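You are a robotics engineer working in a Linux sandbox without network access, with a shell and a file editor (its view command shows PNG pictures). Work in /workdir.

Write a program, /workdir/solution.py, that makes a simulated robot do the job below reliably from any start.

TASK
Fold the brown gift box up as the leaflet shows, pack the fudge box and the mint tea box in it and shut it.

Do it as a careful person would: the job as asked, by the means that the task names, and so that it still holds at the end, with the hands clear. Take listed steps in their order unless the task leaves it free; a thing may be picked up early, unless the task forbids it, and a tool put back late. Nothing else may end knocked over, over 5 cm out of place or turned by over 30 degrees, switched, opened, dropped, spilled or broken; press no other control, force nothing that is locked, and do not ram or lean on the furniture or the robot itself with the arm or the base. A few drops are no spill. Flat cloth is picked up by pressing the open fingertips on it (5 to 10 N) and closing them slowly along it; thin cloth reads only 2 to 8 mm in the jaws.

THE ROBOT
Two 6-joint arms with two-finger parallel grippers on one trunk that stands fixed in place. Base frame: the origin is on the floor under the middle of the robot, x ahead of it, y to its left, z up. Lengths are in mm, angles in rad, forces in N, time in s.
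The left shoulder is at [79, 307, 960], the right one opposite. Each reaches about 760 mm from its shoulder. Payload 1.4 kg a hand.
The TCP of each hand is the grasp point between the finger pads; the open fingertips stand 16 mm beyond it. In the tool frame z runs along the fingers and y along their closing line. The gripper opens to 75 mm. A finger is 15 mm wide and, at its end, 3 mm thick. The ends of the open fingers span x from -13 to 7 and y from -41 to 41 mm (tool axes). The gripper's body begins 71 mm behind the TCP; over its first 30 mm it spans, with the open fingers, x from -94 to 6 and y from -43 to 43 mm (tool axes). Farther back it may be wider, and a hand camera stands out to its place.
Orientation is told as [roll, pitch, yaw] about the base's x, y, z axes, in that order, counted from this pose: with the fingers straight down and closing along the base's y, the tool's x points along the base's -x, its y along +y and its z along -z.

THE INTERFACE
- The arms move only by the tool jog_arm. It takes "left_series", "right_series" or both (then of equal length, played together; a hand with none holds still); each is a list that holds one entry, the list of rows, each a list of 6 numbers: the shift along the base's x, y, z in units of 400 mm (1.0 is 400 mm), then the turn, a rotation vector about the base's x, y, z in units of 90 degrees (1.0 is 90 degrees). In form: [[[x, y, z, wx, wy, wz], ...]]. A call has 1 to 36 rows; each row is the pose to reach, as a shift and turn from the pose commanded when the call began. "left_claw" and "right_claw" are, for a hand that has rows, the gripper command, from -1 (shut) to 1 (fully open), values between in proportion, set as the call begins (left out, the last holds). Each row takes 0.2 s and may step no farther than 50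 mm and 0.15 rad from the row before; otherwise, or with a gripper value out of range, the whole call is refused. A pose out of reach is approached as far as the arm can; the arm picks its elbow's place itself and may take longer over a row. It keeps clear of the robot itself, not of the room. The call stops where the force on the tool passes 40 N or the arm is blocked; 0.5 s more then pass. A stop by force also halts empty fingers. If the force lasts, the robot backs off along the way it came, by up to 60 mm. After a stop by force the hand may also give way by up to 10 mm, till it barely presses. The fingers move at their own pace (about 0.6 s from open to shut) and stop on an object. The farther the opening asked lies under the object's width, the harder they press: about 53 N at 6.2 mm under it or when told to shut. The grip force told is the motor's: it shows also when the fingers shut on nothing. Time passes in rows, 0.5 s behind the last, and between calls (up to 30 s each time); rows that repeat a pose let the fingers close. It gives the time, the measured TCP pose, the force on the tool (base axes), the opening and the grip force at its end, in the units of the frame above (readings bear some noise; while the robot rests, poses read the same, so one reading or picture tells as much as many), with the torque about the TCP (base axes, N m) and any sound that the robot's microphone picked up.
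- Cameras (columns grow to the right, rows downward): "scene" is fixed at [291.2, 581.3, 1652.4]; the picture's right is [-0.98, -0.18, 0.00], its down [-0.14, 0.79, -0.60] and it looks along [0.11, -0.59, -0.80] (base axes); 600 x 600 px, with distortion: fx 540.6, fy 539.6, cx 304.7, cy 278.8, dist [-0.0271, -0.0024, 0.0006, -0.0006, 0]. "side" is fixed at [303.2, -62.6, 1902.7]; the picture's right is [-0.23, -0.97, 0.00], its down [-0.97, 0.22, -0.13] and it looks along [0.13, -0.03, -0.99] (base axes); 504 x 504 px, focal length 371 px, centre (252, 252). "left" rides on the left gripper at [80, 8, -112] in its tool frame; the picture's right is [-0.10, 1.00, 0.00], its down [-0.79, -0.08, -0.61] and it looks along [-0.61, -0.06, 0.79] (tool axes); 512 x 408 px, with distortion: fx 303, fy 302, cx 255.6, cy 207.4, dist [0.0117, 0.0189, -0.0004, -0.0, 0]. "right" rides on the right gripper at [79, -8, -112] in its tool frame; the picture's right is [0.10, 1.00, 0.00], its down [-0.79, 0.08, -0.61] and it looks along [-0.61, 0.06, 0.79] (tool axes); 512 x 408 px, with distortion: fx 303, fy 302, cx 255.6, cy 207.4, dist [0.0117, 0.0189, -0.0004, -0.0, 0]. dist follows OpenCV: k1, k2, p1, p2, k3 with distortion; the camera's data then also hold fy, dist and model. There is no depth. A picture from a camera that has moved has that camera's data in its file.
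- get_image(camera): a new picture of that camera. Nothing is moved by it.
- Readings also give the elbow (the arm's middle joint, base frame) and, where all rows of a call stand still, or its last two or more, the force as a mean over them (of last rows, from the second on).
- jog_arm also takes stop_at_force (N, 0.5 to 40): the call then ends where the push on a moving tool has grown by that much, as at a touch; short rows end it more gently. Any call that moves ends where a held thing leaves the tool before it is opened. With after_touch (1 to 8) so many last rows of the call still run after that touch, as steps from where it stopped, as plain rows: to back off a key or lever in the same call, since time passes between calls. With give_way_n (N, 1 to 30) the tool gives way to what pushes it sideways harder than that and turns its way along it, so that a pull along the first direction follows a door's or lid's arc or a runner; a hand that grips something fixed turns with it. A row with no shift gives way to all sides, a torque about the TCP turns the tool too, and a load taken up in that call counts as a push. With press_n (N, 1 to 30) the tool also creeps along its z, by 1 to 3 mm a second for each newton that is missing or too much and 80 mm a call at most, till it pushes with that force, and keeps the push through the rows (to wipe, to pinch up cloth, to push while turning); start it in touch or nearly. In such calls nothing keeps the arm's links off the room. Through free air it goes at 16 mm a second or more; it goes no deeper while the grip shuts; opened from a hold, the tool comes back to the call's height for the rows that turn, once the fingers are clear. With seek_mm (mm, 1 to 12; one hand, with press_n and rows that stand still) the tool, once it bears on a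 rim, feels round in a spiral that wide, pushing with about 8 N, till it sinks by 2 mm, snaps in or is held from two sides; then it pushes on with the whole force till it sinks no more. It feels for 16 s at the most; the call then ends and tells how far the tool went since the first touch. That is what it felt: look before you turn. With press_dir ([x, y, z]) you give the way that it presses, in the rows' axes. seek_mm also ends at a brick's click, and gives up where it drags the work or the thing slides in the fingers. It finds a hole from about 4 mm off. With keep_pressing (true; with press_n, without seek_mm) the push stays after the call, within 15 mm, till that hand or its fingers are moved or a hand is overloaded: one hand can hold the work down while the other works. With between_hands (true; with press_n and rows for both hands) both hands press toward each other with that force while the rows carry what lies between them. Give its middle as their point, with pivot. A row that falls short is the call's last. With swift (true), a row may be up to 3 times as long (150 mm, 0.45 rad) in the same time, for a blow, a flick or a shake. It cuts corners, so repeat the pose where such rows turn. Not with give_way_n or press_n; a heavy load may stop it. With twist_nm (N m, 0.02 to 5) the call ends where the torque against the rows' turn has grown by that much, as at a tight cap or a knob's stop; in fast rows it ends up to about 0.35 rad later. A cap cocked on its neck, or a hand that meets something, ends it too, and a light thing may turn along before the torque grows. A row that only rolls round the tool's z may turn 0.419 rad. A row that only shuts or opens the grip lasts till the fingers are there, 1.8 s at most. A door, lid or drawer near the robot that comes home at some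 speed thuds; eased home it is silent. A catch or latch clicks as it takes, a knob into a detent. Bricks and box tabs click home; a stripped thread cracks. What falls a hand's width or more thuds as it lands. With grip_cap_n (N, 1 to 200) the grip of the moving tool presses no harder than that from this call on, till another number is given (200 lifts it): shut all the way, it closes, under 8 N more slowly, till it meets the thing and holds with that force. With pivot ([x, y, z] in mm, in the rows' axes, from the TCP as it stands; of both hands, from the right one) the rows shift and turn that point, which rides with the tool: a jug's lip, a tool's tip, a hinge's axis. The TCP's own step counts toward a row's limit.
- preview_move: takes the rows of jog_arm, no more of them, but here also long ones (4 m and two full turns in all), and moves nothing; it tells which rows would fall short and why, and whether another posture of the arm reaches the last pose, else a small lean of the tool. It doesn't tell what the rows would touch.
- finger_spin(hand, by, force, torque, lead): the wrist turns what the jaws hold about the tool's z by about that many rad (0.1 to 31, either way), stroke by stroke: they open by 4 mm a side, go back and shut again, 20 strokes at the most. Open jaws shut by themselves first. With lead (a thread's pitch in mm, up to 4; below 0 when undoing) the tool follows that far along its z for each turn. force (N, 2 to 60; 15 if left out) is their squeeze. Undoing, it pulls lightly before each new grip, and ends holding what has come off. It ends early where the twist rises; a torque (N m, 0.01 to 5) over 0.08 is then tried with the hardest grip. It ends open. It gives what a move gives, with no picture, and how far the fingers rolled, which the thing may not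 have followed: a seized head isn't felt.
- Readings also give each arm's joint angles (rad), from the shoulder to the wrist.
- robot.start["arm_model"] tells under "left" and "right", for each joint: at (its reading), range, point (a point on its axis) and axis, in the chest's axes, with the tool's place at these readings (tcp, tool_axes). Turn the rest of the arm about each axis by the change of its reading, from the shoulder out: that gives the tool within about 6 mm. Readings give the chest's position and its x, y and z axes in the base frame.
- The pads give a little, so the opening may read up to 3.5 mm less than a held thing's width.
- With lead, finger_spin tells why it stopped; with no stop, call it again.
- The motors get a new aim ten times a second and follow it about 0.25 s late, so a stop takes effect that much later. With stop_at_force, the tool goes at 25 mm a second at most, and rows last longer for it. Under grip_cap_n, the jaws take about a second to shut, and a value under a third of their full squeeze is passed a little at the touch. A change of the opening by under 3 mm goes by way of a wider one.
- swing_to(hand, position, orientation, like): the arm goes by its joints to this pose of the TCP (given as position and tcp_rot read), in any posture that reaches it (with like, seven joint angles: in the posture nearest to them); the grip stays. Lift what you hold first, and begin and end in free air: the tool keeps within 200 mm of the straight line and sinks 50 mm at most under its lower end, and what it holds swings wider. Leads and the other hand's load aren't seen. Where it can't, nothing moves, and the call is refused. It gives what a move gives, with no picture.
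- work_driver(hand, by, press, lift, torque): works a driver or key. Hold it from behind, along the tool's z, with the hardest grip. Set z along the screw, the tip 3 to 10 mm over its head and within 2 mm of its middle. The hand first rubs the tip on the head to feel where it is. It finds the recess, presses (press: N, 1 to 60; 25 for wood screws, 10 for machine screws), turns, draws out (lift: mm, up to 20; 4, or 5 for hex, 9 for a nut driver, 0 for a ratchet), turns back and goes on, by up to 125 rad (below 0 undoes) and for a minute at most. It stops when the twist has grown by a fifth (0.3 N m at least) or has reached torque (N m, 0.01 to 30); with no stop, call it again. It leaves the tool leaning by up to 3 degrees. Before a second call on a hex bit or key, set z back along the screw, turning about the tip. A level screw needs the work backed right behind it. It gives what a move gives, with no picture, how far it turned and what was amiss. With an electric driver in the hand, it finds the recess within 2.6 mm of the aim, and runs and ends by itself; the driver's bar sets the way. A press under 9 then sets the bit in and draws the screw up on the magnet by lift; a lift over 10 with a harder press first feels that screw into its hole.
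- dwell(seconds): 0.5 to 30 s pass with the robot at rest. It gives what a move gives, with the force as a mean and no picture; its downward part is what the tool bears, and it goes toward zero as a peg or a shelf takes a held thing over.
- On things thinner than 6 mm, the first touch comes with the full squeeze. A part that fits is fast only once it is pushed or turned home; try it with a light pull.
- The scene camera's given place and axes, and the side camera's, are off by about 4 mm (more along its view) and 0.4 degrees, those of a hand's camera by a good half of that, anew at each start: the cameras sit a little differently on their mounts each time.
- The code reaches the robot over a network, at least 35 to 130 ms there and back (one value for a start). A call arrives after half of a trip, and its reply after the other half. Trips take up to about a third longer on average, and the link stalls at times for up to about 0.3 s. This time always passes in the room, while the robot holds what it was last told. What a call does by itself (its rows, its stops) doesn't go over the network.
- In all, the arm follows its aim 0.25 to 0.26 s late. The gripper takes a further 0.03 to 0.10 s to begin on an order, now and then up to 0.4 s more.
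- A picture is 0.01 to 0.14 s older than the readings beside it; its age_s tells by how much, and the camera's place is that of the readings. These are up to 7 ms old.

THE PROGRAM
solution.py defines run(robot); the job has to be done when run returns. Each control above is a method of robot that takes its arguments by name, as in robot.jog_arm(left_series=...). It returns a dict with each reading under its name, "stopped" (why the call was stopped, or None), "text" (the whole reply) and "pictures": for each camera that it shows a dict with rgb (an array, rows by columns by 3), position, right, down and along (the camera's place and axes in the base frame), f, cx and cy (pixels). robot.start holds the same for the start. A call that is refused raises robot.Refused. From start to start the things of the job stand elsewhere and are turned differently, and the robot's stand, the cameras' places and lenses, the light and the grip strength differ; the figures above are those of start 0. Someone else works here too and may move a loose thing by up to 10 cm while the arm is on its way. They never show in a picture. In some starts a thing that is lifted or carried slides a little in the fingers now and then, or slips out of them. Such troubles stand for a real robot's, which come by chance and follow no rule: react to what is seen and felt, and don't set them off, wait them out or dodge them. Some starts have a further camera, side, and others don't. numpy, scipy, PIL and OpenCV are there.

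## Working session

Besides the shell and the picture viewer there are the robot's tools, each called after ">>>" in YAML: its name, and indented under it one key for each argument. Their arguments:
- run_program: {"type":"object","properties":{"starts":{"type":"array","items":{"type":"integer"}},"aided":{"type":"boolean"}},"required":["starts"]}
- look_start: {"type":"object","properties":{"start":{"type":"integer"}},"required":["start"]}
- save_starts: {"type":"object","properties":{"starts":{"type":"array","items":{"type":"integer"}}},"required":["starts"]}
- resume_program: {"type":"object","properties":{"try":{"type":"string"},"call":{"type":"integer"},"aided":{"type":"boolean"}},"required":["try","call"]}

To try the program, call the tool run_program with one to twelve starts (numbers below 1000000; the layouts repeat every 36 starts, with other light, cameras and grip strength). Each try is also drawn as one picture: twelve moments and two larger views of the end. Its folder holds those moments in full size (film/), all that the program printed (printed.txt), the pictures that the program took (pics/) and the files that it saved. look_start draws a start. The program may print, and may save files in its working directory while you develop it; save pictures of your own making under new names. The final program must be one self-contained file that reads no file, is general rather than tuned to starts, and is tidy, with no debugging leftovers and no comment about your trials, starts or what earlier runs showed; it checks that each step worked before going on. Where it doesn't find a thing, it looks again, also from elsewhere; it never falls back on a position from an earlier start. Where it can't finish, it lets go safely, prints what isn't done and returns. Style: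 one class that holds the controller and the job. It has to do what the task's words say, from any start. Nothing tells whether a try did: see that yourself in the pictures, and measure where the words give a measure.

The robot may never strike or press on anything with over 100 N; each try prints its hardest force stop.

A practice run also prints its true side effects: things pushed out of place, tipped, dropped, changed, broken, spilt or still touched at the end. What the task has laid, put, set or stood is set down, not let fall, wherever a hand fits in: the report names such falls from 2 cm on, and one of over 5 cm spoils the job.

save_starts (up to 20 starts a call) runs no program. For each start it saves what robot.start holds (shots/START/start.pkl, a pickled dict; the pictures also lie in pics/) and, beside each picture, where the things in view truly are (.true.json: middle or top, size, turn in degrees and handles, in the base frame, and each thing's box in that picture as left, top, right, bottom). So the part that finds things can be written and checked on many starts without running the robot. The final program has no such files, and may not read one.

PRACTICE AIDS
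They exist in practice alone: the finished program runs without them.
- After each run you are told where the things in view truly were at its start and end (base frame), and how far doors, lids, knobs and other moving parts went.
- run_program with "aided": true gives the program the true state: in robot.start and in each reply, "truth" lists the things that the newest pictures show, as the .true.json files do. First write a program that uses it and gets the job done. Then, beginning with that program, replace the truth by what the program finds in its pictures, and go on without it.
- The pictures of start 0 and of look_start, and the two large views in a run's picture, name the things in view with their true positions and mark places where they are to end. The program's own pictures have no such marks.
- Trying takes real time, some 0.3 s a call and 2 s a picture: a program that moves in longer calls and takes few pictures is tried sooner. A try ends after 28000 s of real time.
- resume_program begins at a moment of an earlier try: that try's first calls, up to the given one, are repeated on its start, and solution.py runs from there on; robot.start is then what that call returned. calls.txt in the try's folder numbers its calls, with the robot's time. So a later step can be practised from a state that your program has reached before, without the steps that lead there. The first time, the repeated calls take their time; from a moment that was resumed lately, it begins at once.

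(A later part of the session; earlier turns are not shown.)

>>> run_program:
  starts: [0]
  aided: true

```text
start 0: the program ran to its end; ended at 20 s after 19 calls; force stops 0; side effects: none; picture: runs/003_start0/film.png
truly, at the start (base frame, mm): brown gift box middle [412.0, -100.0, 741.0], turned -86.0 degrees; fudge box middle [576.0, 158.0, 750.0], turned 102.0 degrees; brown gift box inside top [416.0, -99.0, 743.0], turned -86.0 degrees; mint tea box middle [464.0, -472.0, 750.0], turned 11.0 degrees; brown gift box right inner wall middle [426.0, -306.0, 741.0], turned to 0.0 degrees (shut 90.0, open 0.0); brown gift box left inner wall middle [398.0, 107.0, 741.0], turned to 0.0 degrees (shut 90.0, open 0.0); brown gift box right wall top middle [423.0, -271.0, 741.0], turned to 0.0 degrees (shut 90.0, open 0.0); brown gift box right front ear middle [325.0, -234.0, 741.0], turned to -0.0 degrees (shut 90.0, open 0.0); brown gift box left wall top middle [400.0, 72.0, 741.0], turned to 0.0 degrees (shut 90.0, open 0.0); brown gift box right outer wall middle [421.0, -235.0, 741.0], turned to 0.0 degrees (shut 90.0, open 0.0)
truly, at the end (base frame, mm): brown gift box middle [412.0, -100.0, 741.0], turned -86.0 degrees; fudge box middle [576.0, 158.0, 750.0], turned 102.0 degrees; brown gift box inside top [416.0, -99.0, 743.0], turned -86.0 degrees; mint tea box middle [464.0, -472.0, 750.0], turned 11.0 degrees; brown gift box right outer wall middle [421.0, -235.0, 741.0], turned to 0.0 degrees (shut 90.0, open 0.0); brown gift box front wall middle [316.0, -106.0, 741.0], turned to 0.0 degrees (shut 90.0, open 0.0); brown gift box right front ear middle [325.0, -234.0, 741.0], turned to -0.0 degrees (shut 90.0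, open 0.0); brown gift box right wall top middle [423.0, -271.0, 741.0], turned to 0.0 degrees (shut 90.0, open 0.0); brown gift box back wall middle [508.0, -93.0, 741.0], turned to -0.0 degrees (shut 90.0, open 0.0); brown gift box right back ear middle [515.0, -222.0, 741.0], turned to 0.0 degrees (shut 90.0, open 0.0); brown gift box right inner wall middle [426.0, -306.0, 741.0], turned to 0.0 degrees (shut 90.0, open 0.0); brown gift box left inner wall middle [398.0, 107.0, 741.0], turned to 0.0 degrees (shut 90.0, open 0.0); brown gift box left outer wall middle [403.0, 36.0, 741.0], turned to 0.0 degrees (shut 90.0, open 0.0); brown gift box left wall top middle [400.0, 72.0, 741.0], turned to 0.0 degrees (shut 90.0, open 0.0); brown gift box left front ear middle [308.0, 22.0, 741.0], turned to -0.0 degrees (shut 90.0, open 0.0); brown gift box left back ear middle [498.0, 35.0, 741.0], turned to 0.0 degrees (shut 90.0, open 0.0)
truly, parts that move: brown gift box right inner wall turns from 90 (shut) to 0 (open) degrees: 0 at the start, 0 to 0 on the way, 0 at the end; brown gift box left inner wall turns from 90 (shut) to 0 (open) degrees: 0 at the start, 0 to 0 on the way, 0 at the end; brown gift box right wall top turns from 90 (shut) to 0 (open) degrees: 0 at the start, 0 to 0 on the way, 0 at the end; brown gift box right front ear turns from 90 (shut) to 0 (open) degrees: -0 at the start, -0 to -0 on the way, -0 at the end; brown gift box left wall top turns from 90 (shut) to 0 (open) degrees: 0 at the start, 0 to 0 on the way, 0 at the end; brown gift box right outer wall turns from 90 (shut) to 0 (open) degrees: 0 at the start, 0 to 0 on the way, 0 at the end; brown gift box left outer wall turns from 90 (shut) to 0 (open) degrees: 0 at the start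, 0 to 0 on the way, 0 at the end; brown gift box left back ear turns from 90 (shut) to 0 (open) degrees: 0 at the start, 0 to 0 on the way, 0 at the end
e': [421.0, -235.0, 741.0], 'moves': 'turns', 'axis': [-1.0, -0.07, 0.0], 'pivot': [419.0, -203.0, 741.0], 'now': 0.0, 'shut_open': [90.0, 0.0]}, {'name': 'brown gift box front wall', 'centre': [316.0, -106.0, 741.0], 'moves': 'turns', 'axis': [-0.07, 1.0, 0.0], 'pivot': [348.0, -104.0, 741.0], 'now': 0.0, 'shut_open': [90.0, 0.0]}, {'name': 'brown gift box right front ear', 'centre': [325.0, -234.0, 741.0], 'handles': [[331.0, -257.0, 741.0]], 'moves': 'turns', 'axis': [-1.0, -0.07, 0.0], 'pivot': [321.0, -206.0, 741.0], 'now': -0.0, 'shut_open': [90.0, 0.0]}, {'name': 'brown gift box right wall top', 'centre': [423.0, -271.0, 741.0], 'moves': 'turns', 'axis': [-1.0, -0.07, 0.0], 'pivot': [423.0, -268.0, 741.0], 'now': 0.0, 'shut_open': [90.0, 0.0]}, {'name': 'brown gift box back wall', 'centre': [508.0, -93.0, 741.0], 'moves': 'turns', 'axis': [0.07, -1.0, 0.0], 'pivot': [476.0, -95.0, 741.0], 'now': -0.0, 'shut_open': [90.0, 0.0]}, {'name': 'brown gift box right back ear', 'centre': [515.0, -222.0, 741.0], 'handles': [[513.0, -245.0, 741.0]], 'moves': 'turns', 'axis': [-1.0, -0.07, 0.0], 'pivot': [515.0, -193.0, 741.0], 'now': 0.0, 'shut_open': [90.0, 0.0]}, {'name': 'brown gift box right inner wall', 'centre': [426.0, -306.0, 741.0], 'handles': [[427.0, -331.0, 741.0]], 'moves': 'turns', 'axis': [-1.0, -0.07, 0.0], 'pivot': [423.0, -274.0, 741.0], 'now': 0.0, 'shut_open': [90.0, 0.0]}, {'name': 'brown gift box left inner wall', 'centre': [398.0, 107.0, 741.0], 'handles': [[396.0, 131.0, 741.0]], 'moves': 'turns', 'axis': [1.0, 0.07, 0.0], 'pivot': [400.0, 75.0, 741.0], 'now': 0.0, 'shut_open': [90.0, 0.0]}, {'name':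 'brown gift box left outer wall', 'centre': [403.0, 36.0, 741.0], 'moves': 'turns', 'axis': [1.0, 0.07, 0.0], 'pivot': [405.0, 3.0, 741.0], 'now': 0.0, 'shut_open': [90.0, 0.0]}, {'name': 'brown gift box left wall top', 'centre': [400.0, 72.0, 741.0], 'moves': 'turns', 'axis': [1.0, 0.07, 0.0], 'pivot': [401.0, 68.0, 741.0], 'now': 0.0, 'shut_open': [90.0, 0.0]}, {'name': 'brown gift box left front ear', 'centre': [308.0, 22.0, 741.0], 'handles': [[311.0, 46.0, 741.0]], 'moves': 'turns', 'axis': [1.0, 0.07, 0.0], 'pivot': [308.0, -7.0, 741.0], 'now': -0.0, 'shut_open': [90.0, 0.0]}, {'name': 'brown gift box left back ear', 'centre': [498.0, 35.0, 741.0], 'handles': [[493.0, 58.0, 741.0]], 'moves': 'turns', 'axis': [1.0, 0.07, 0.0], 'pivot': [502.0, 6.0, 741.0], 'now': 0.0, 'shut_open': [90.0, 0.0]}], 'pictures': {}}
real 20.416807651519775
```

```bash
cd /workdir; ls -R runs/003_start0; cat runs/003_start0/calls.txt | cut -c1-200; cut -c1-400 runs/003_start0/printed.txt; python3 -c "
import cv2,glob,numpy as np
fs=sorted(f for f in glob.glob('runs/003_start0/pics/*.png') if '000_' not in f)
ims=[cv2.resize(cv2.imread(f),(640,510)) for f in fs]
while len(ims)%3: ims.append(ims[0]*0)
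cv2.imwrite('v/a.png',np.vstack([np.hstack(ims[i:i+3]) for i in range(0,len(ims),3)]))
"
```

```text
runs/003_start0:
calls.txt
film
film.png
log.pkl
pics
printed.txt
solution.py

runs/003_start0/film:
00_0s.png
01_0s.png
02_7s.png
03_7s.png
04_13s.png
05_13s.png
06_20s.png
07_20s.png
08_20s.png
09_20s.png
10_20s.png
11_20s.png

runs/003_start0/pics:
000_left.json
000_left.png
000_right.json
000_right.png
000_scene.json
000_scene.png
000_side.json
000_side.png
002_left.json
002_left.png
004_left.json
004_left.png
006_left.json
006_left.png
012_left.json
012_left.png
014_left.json
014_left.png
016_left.json
016_left.png
019_left.json
019_left.png
020_right.json
020_right.png
021_scene.json
021_scene.png
1 1.6 s jog_arm
2 1.6 s get_image
3 3.2 s jog_arm
4 3.2 s get_image
5 4.4 s jog_arm
6 4.5 s get_image
7 7.0 s jog_arm
8 9.6 s jog_arm
9 13.0 s jog_arm
10 13.1 s get_image
11 14.6 s jog_arm
12 14.6 s get_image
13 17.8 s jog_arm
14 17.8 s get_image
15 19.6 s jog_arm
16 19.6 s get_image
17 19.7 s get_image
18 19.7 s get_image
19 19.8 s preview_move
[{'name': 'brown gift box', 'centre': [412.0, -100.0, 741.0], 'size': [206.0, 128.0, 3.0], 'yaw': -86.0, 'tilt': 0, 'foot_top_z': [740.0, 743.0]}, {'name': 'fudge box', 'centre': [576.0, 158.0, 750.0], 'size': [110.0, 52.0, 20.0], 'yaw': 102.0, 'tilt': 0, 'foot_top_z': [740.0, 760.0]}, {'name': 'brown gift box inside', 'top': [416.0, -99.0, 743.0], 'size': [162.0, 101.0], 'yaw': -86.0}, {'name': '
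time_s: 1.6
left_position: [385.9, 276.0, 977.0]
left_tcp_rot: [0.003, 0.103, -0.017]
left_ft_force: [-4.6, 0.1, -1.7]
left_moment: [0.06, -0.03, -0.01]
left_finger_gap: 75.1
left_gripper_force: 0.0
left_joint angles: [0.066, 0.487, 0.0, 1.251, 1.506, 1.569, 0.047]
left_elbow: [202.7, 289.1, 1193.5]
left hand out of reach, approached as far as the arm can: row 5 (row 5: joint 4 at its end (1 is at the shoulder); short by 13.0 mm and 0.017 rad)
right_position: [260.2, -588.1, 953.1]
right_tcp_rot: [-0.012, -0.007, -0.008]
right_ft_force: [0.0, -0.2, -0.3]
right_moment: [0.0, 0.0, 0.0]
right_finger_gap: 75.0
right_gripper_force: 0.1
right_joint angles: [-0.867, 0.398, 0.0, 1.45, 1.279, 1.574, -0.859]
right_elbow: [140.8, -395.0, 1205.6]
left joints allow a turn about the tool's z of: [2.094, -1.92]
chest position: [0.0, -0.1, 959.8]
chest axes: [[1.0, -0.0001, 0.0], [0.0001, 1.0, 0.0], [0.0, 0.0, 1.0]] ['stopped', 'text', 'time_s', 'left_position', 'left_tcp_rot', 'left_ft_force', 'left_moment', 'left_finger_gap', 'left_gripper_force', 'left_joint angles', 'left_elbow', 'left hand out of reach, approached as far as the arm can', 'right_position', 'right_tcp_rot', 'right_ft_force', 'right_moment', 'right_finger_gap', 'right_gr
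t=1.6 left at [385.9 276.  977. ] err [-14.1 156.  -23. ] [ 0.09 -9.1  -1.  ] F [-4.6  0.1 -1.7] gap 75.1
['stopped', 'text', 'taken', 'truth', 'pictures'] taken [{'name': 'brown gift box', 'centre': [412.0, -100.0, 741.0], 'size': [206.0, 128.0, 3.0], 'yaw': -86.0, 'tilt': 0, 'foot_top_z': [740.0, 743.0]}, {'name': 'fudge box', 'centre': [576.0, 158.0, 750.0], 'size': [110.0, 52.0, 20.0], 'yaw': 102.0, 'tilt': 0, 'foot_top_z': [740.0, 760.0]}, {'name': 'brown gift box inside', 'top': [416.0, -99.0, 7
t=3.2 left at [402.7 143.7 878.1] err [-17.3 163.7 -21.9] [ 0.84 -7.69 -0.94] F [-3.9  0.2 -0.6] gap 75.1
t=4.4 left at [476.4 125.3 868.3] err [-63.6 145.3 -31.7] [-1.57 -6.8   0.59] F [-5.   0.6 -1.5] gap 75.1
t=7.0 left at [300.9 453.9 920.4] err [-79.1 153.9 -29.6] [ 0.66 -1.42  2.53] F [ 1.   2.2 -0.4] gap 75.1
t=9.6 right at [ 401.3 -253.9  951. ] err [ 1.3 -3.9  1. ] [ 0.53 -1.08  1.38] F [-2.3 -0.3 -0.2] gap 75.0
t=13.0 left at [319.3 180.3 989.7] err [-80.7 160.3 -30.3] [-1.29  0.59  1.87] F [-2.2  0.2 -1.2] gap 75.1
t=14.6 right at [ 398.7 -184.5  951.5] err [-1.3 -4.5  1.5] [ 0.52 -0.8   0.63] F [-2.9 -0.3  0.4] gap 0.1
t=17.8 right at [ 397.8 -152.2  945.6] err [-2.2 -2.2 -4.4] [-0.54  1.45 -2.69] F [2.5 2.3 1. ] gap 0.1
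t=19.6 right at [ 399.3 -151.8  946. ] err [-0.7 -1.8 -4. ] [-0.51  1.32 -0.91] F [2.5 1.3 0.4] gap 74.5
{'stopped': None, 'text': 'left hand would fall short: row 2, 3 (row 2: joint 4 at its end (1 is at the shoulder); short by 147.0 mm and 0.0 rad; no clear posture reaches the last pose from here)', 'left hand would fall short': 'row 2, 3 (row 2: joint 4 at its end (1 is at the shoulder); short by 147.0 mm and 0.0 rad; no clear posture reaches the last pose from here)', 'truth': [{'name': 'brown gi
real 20.416807651519775
```

View /workdir/v/a.png

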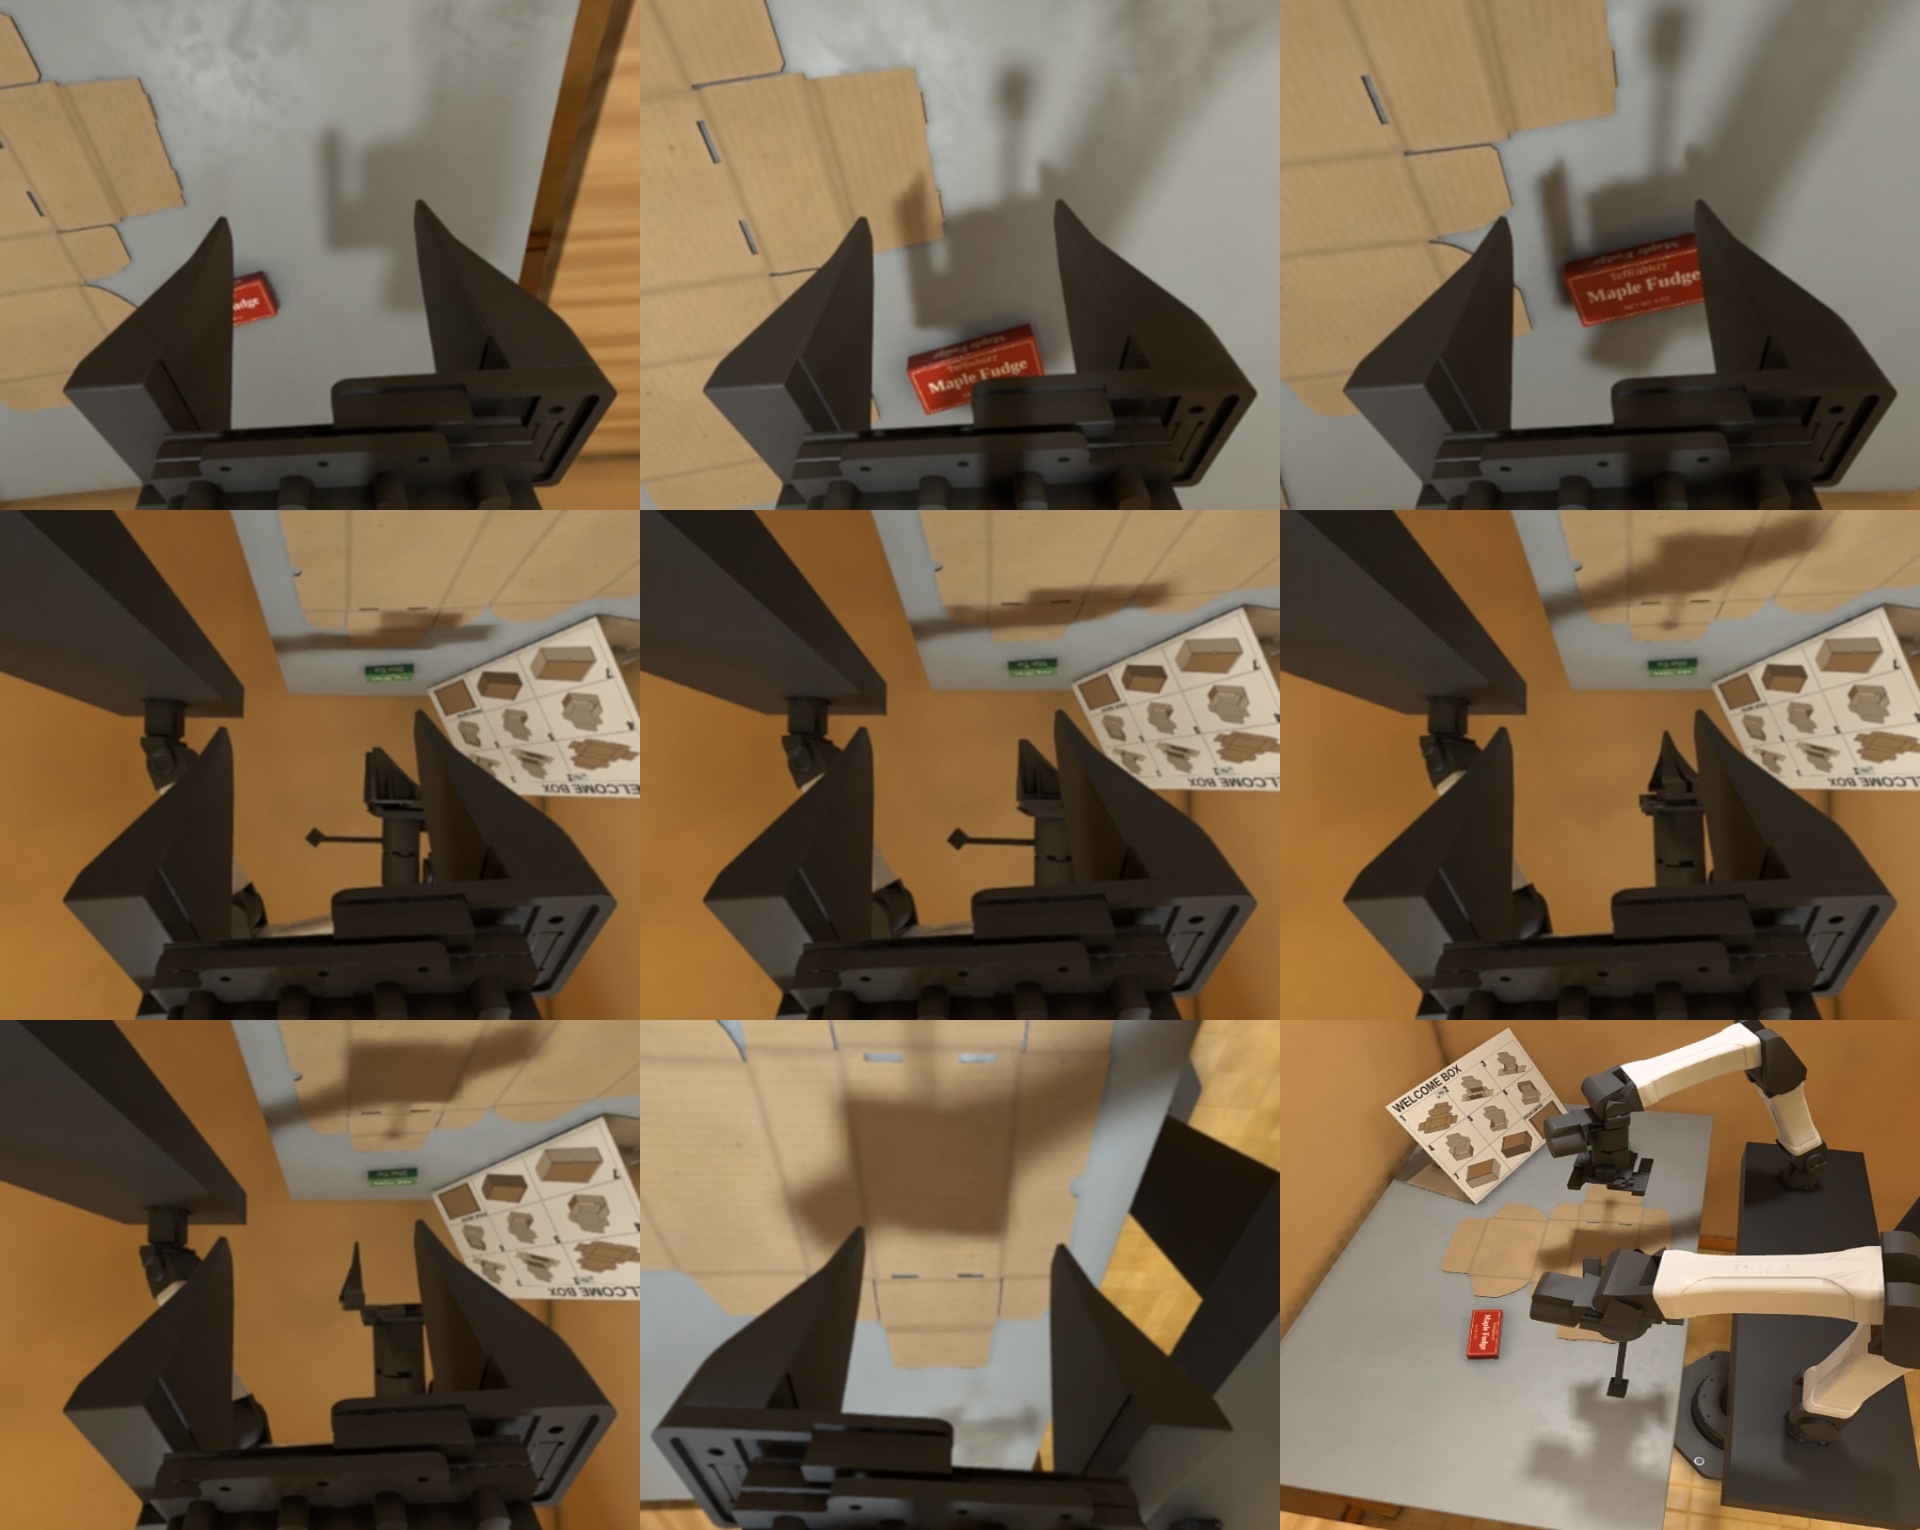

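```bash
cd /workdir && cat > tools/common.py <<'E'
import json,pickle,glob,cv2,numpy as np
def truth(s):
    th={}
    for f in glob.glob(f'/workdir/shots/{s}/pics/*.true.json'):
        for t in json.load(open(f))['things']: th[t['name'].replace('brown gift box ','')]=t
    return th
def boxpose(th):
    b=th['brown gift box']; c=np.array(b['centre'])
    nom={'left inner wall':(0,207.2),'right inner wall':(0,-207.2),'left wall top':(0,171.8),'right wall top':(0,-171.8),'left front ear':(-95.4,128.7),'right front ear':(-95.4,-128.7),'left back ear':(95,128.5),'right back ear':(95,-128.5),'lid':(191.3,0),'left outer wall':(0,136),'right outer wall':(0,-136),'brown gift box':(0,0),'left lid wing':(192.3,116.4),'right lid wing':(192.3,-116.4)}
    A=np.array([nom[n] for n in nom if n in th]);B=np.array([th[n]['centre'][:2] for n in nom if n in th])
    a=A-A.mean(0);b=B-B.mean(0); ang=np.arctan2((a[:,0]*b[:,1]-a[:,1]*b[:,0]).sum(),(a*b).sum())
    R=np.array([[np.cos(ang),-np.sin(ang)],[np.sin(ang),np.cos(ang)]])
    return B.mean(0)-R@A.mean(0),ang
def project(cam,P):
    d=P-np.array(cam['position']); z=d@np.array(cam['along']); x=d@np.array(cam['right'])/z; y=d@np.array(cam['down'])/z
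    k=cam.get('dist')
    if k is not None:
        r2=x*x+y*y; g=1+k[0]*r2+k[1]*r2*r2+k[4]*r2**3
        x,y=x*g+2*k[2]*x*y+k[3]*(r2+2*x*x), y*g+k[2]*(r2+2*y*y)+2*k[3]*x*y
    return np.stack([cam['f']*x+cam['cx'],cam.get('fy',cam['f'])*y+cam['cy']],-1)
def start(s): return pickle.load(open(f'/workdir/shots/{s}/start.pkl','rb'))
E
cat > tools/rect.py <<'E'
from common import *
S=2.0
us=np.arange(330,-150,-1/S); vs=np.arange(260,-260,-1/S)
U,V=np.meshgrid(us,vs,indexing='ij')
ims=[]
for s in [0,1,3,4,5,13,19,22,24,29,32,33,18,26]:
    cam=start(s)['pictures']['scene']; c,a=boxpose(truth(s))
    P=np.stack([c[0]+np.cos(a)*U-np.sin(a)*V,c[1]+np.sin(a)*U+np.cos(a)*V,U*0+743],-1)
    m=project(cam,P).astype(np.float32)
    im=cv2.remap(cam['rgb'],m[...,0],m[...,1],cv2.INTER_CUBIC).astype(np.float32)
    ims.append(im)
def feat(im):
    f=(im[...,0]-im[...,2])/(im.sum(-1)+1); f=np.clip((f-np.percentile(f,20))/(np.median(f[450:750,350:700])-np.percentile(f,20)),0,1); return cv2.GaussianBlur(f,(0,0),2)
ref=np.median([feat(i) for i in ims],0).astype(np.float32)
out=[];Ws=[]
for im in ims:
    W=np.eye(2,3,dtype=np.float32)
    cc,W=cv2.findTransformECC(ref,feat(im).astype(np.float32),W,cv2.MOTION_AFFINE)
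    Ws.append(W)
M=np.linalg.inv(np.vstack([np.mean(Ws,0),[0,0,1]]))
for im,W in zip(ims,Ws):
    W=(W@M).astype(np.float32)
    o=cv2.warpAffine(im,W,im.shape[1::-1],flags=cv2.INTER_CUBIC|cv2.WARP_INVERSE_MAP); out.append(o/np.median(o[450:750,350:700],(0,1))*[190,150,105])
av=np.median(out,0).clip(0,255).astype(np.uint8)[...,::-1].copy()
cv2.imwrite('/workdir/v/blank_avg.png',av)
av=cv2.resize(av,None,fx=1.5,fy=1.5,interpolation=cv2.INTER_CUBIC)
for u in range(-140,330,20): cv2.line(av,(0,int((330-u)*3)),(12,int((330-u)*3)),(0,0,255)); cv2.putText(av,str(u),(14,int((330-u)*3)+4),0,.45,(0,0,255))
for v in range(-240,260,20): cv2.line(av,(int((260-v)*3),0),(int((260-v)*3),12),(0,0,255)); cv2.putText(av,str(v),(int((260-v)*3)-12,26),0,.45,(0,0,255))
cv2.imwrite('/workdir/v/a.png',av)
E
cd tools && python3 rect.py
```

```text
(no output)
```

View /workdir/v/a.png

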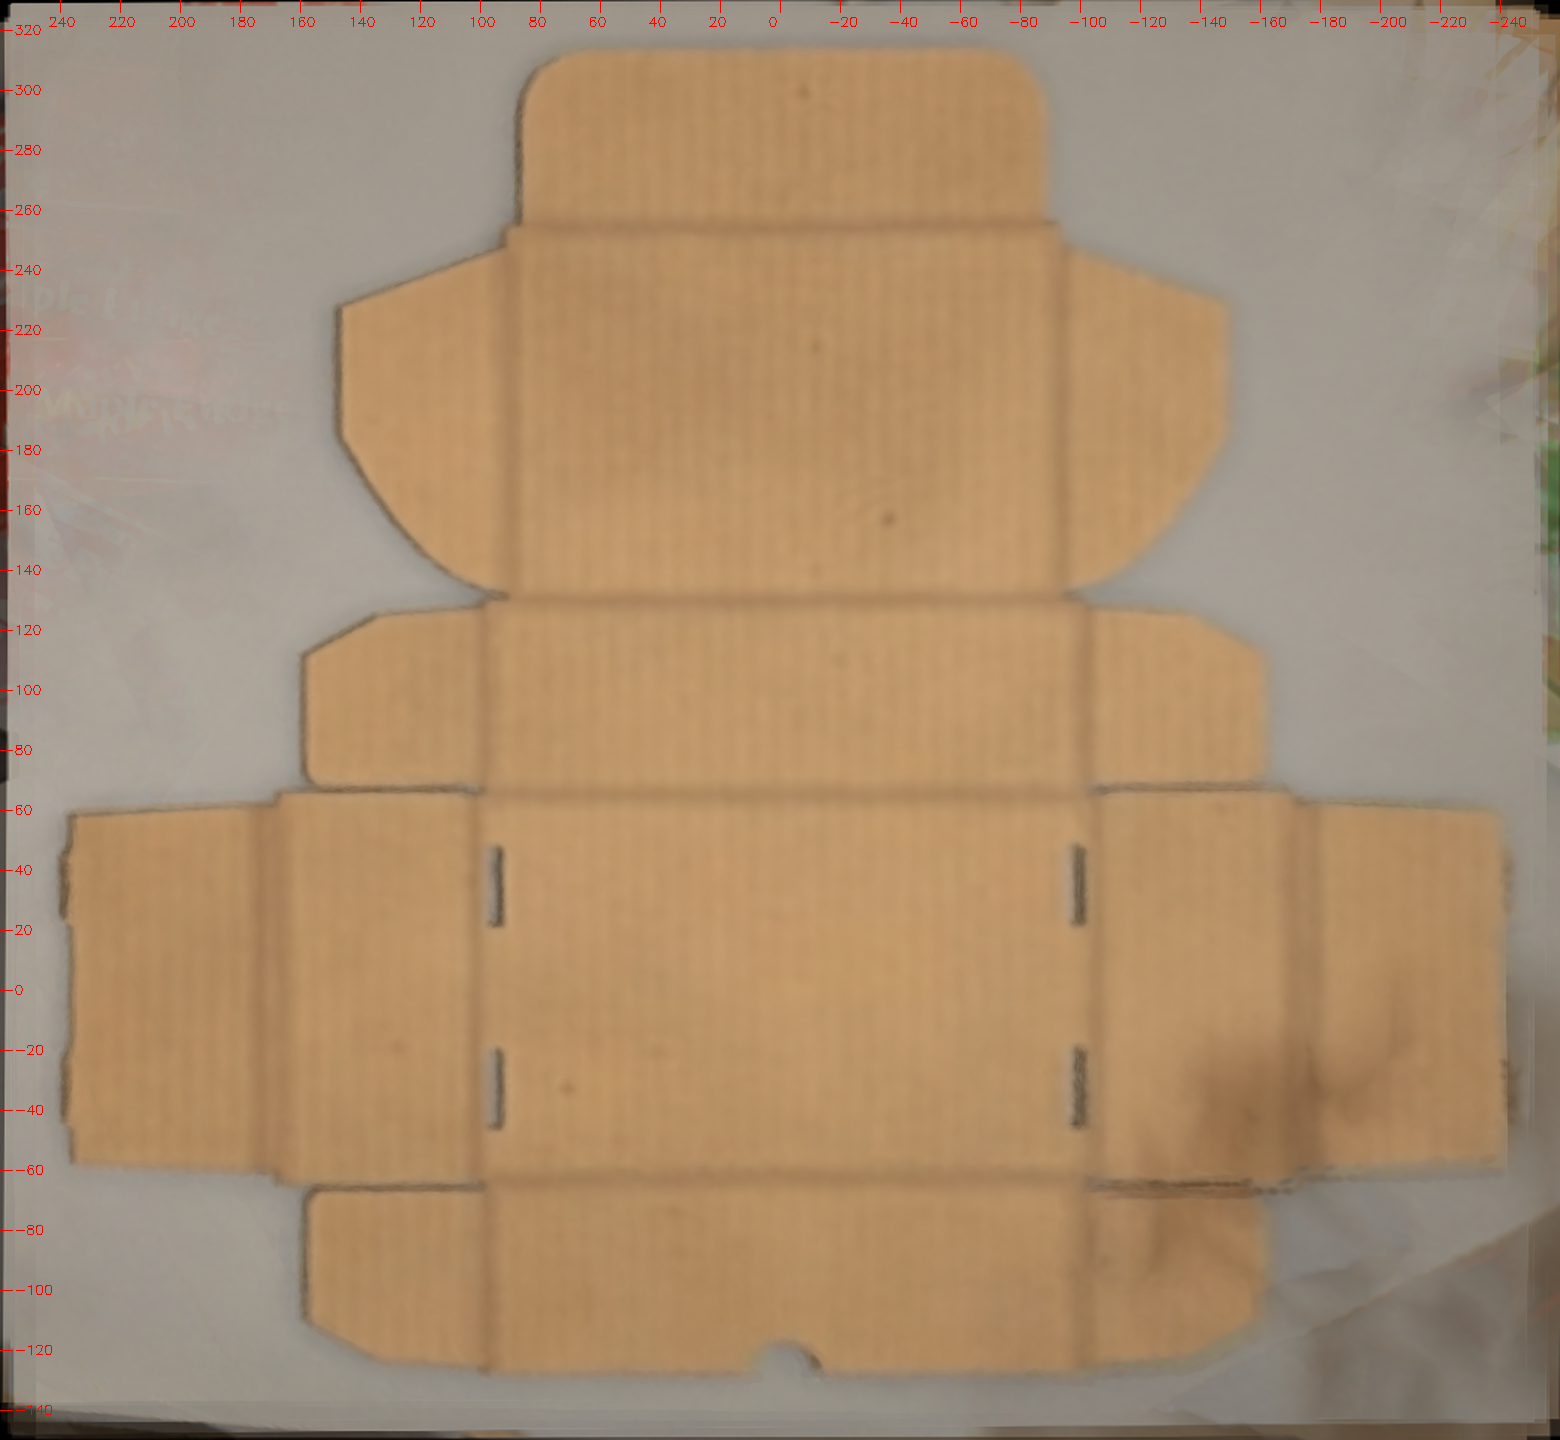

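```bash
cd /workdir && cat > tools/model.py <<'E'
import numpy as np
from scipy.spatial.transform import Rotation as Rot
def mir(p): return [(u,-v) for u,v in p]
def sym(p): return p+mir(p)[::-1]
PAN={}
PAN['base']=(None,None,None,sym([(-64,103.3),(64,103.3)]))
PAN['front wall']=('base',(-64,0),(0,1),sym([(-64,100),(-128.7,100),(-128.7,11),(-121,8),(-117.7,1)]))
PAN['back wall']=('base',(64,0),(0,-1),sym([(64,100),(129,100)]))
PAN['lid']=('back wall',(129,0),(0,-1),sym([(129,92),(253.3,92)]))
PAN['tuck flap']=('lid',(253.3,0),(0,-1),sym([(253.3,88),(293,88),(303,85.3),(310.3,78),(313,68)]))
for n,s in (('left',1),('right',-1)):
    f=lambda p:[(u,s*v) for u,v in p]
    PAN[n+' front ear']=('front wall',(0,s*99.9),(s,0),f([(-126,100),(-124,135),(-111,160),(-70,160),(-67,157),(-67,100)]))
    PAN[n+' back ear']=('back wall',(0,s*99.9),(s,0),f([(126,100),(124,135),(111,160),(70,160),(67,157),(67,100)]))
    PAN[n+' outer wall']=('base',(0,s*103.3),(s,0),f([(-65,103.3),(-65,168.3),(65,168.3),(65,103.3)]))
    PAN[n+' wall top']=(n+' outer wall',(0,s*168.3),(s,0),f([(-62,168.3),(-62,175),(62,175),(62,168.3)]))
    PAN[n+' inner wall']=(n+' wall top',(0,s*175),(s,0),f([(-62,175),(-58,238),(-46,238),(-44,241),(-24,241),(-22,238),(22,238),(24,241),(44,241),(46,238),(58,238),(62,175)]))
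    PAN[n+' lid wing']=('lid',(0,s*92.1),(s,0),f([(130,92),(133,103),(141,118),(155,131),(184,148),(227,148),(247,92)]))
def frames(ang):
    T={'base':np.eye(4)}
    for n,(par,p,a,_) in PAN.items():
        if par is None: continue
        R=Rot.from_rotvec(np.r_[a,0]*np.radians(ang.get(n,0))).as_matrix(); M=np.eye(4); p=np.r_[p,1.5]
        M[:3,:3]=R; M[:3,3]=p-R@p; T[n]=T[par]@M
    return T
E
cat > tools/ov.py <<'E'
from common import *; from model import *
log=pickle.load(open('/workdir/runs/003_start0/log.pkl','rb'))
c,a=boxpose(truth(0)); ims=[]
for i in (0,1,2,7):
    cam=list(log[i][2]['pictures'].values())[0]
    im=cv2.resize(cam['rgb'][...,::-1],None,fx=1.8,fy=1.8)
    for n,(_,_,_,poly) in PAN.items():
        U,V=np.array(poly).T
        P=np.stack([c[0]+np.cos(a)*U-np.sin(a)*V,c[1]+np.sin(a)*U+np.cos(a)*V,U*0+743],-1)
        cv2.polylines(im,[((project(cam,P)+.5)*1.8).astype(np.int32)],True,(255,0,0))
    ims.append(im)
cv2.imwrite('/workdir/v/a.png',np.vstack([np.hstack(ims[:2]),np.hstack(ims[2:])]))
E
cd tools && python3 ov.py; python3 -c "
import cv2,numpy as np
a=cv2.imread('/workdir/shots/20/pics/000_scene.png')[0:260,150:440]
b=cv2.imread('/workdir/runs/003_start0/pics/016_left.png')[150:370,220:350]
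c=cv2.imread('/workdir/runs/003_start0/pics/019_left.png')[150:370,220:350]
d=cv2.imread('/workdir/runs/003_start0/pics/014_left.png')[150:370,220:350]
g=lambda x:(255*(x/255.)**.55).astype(np.uint8)
cv2.imwrite('/workdir/v/b.png',np.hstack([cv2.resize(g(x),(int(x.shape[1]*700/x.shape[0]),700),interpolation=cv2.INTER_CUBIC) for x in (a,b,c,d)]))"
```

```text
(no output)
```

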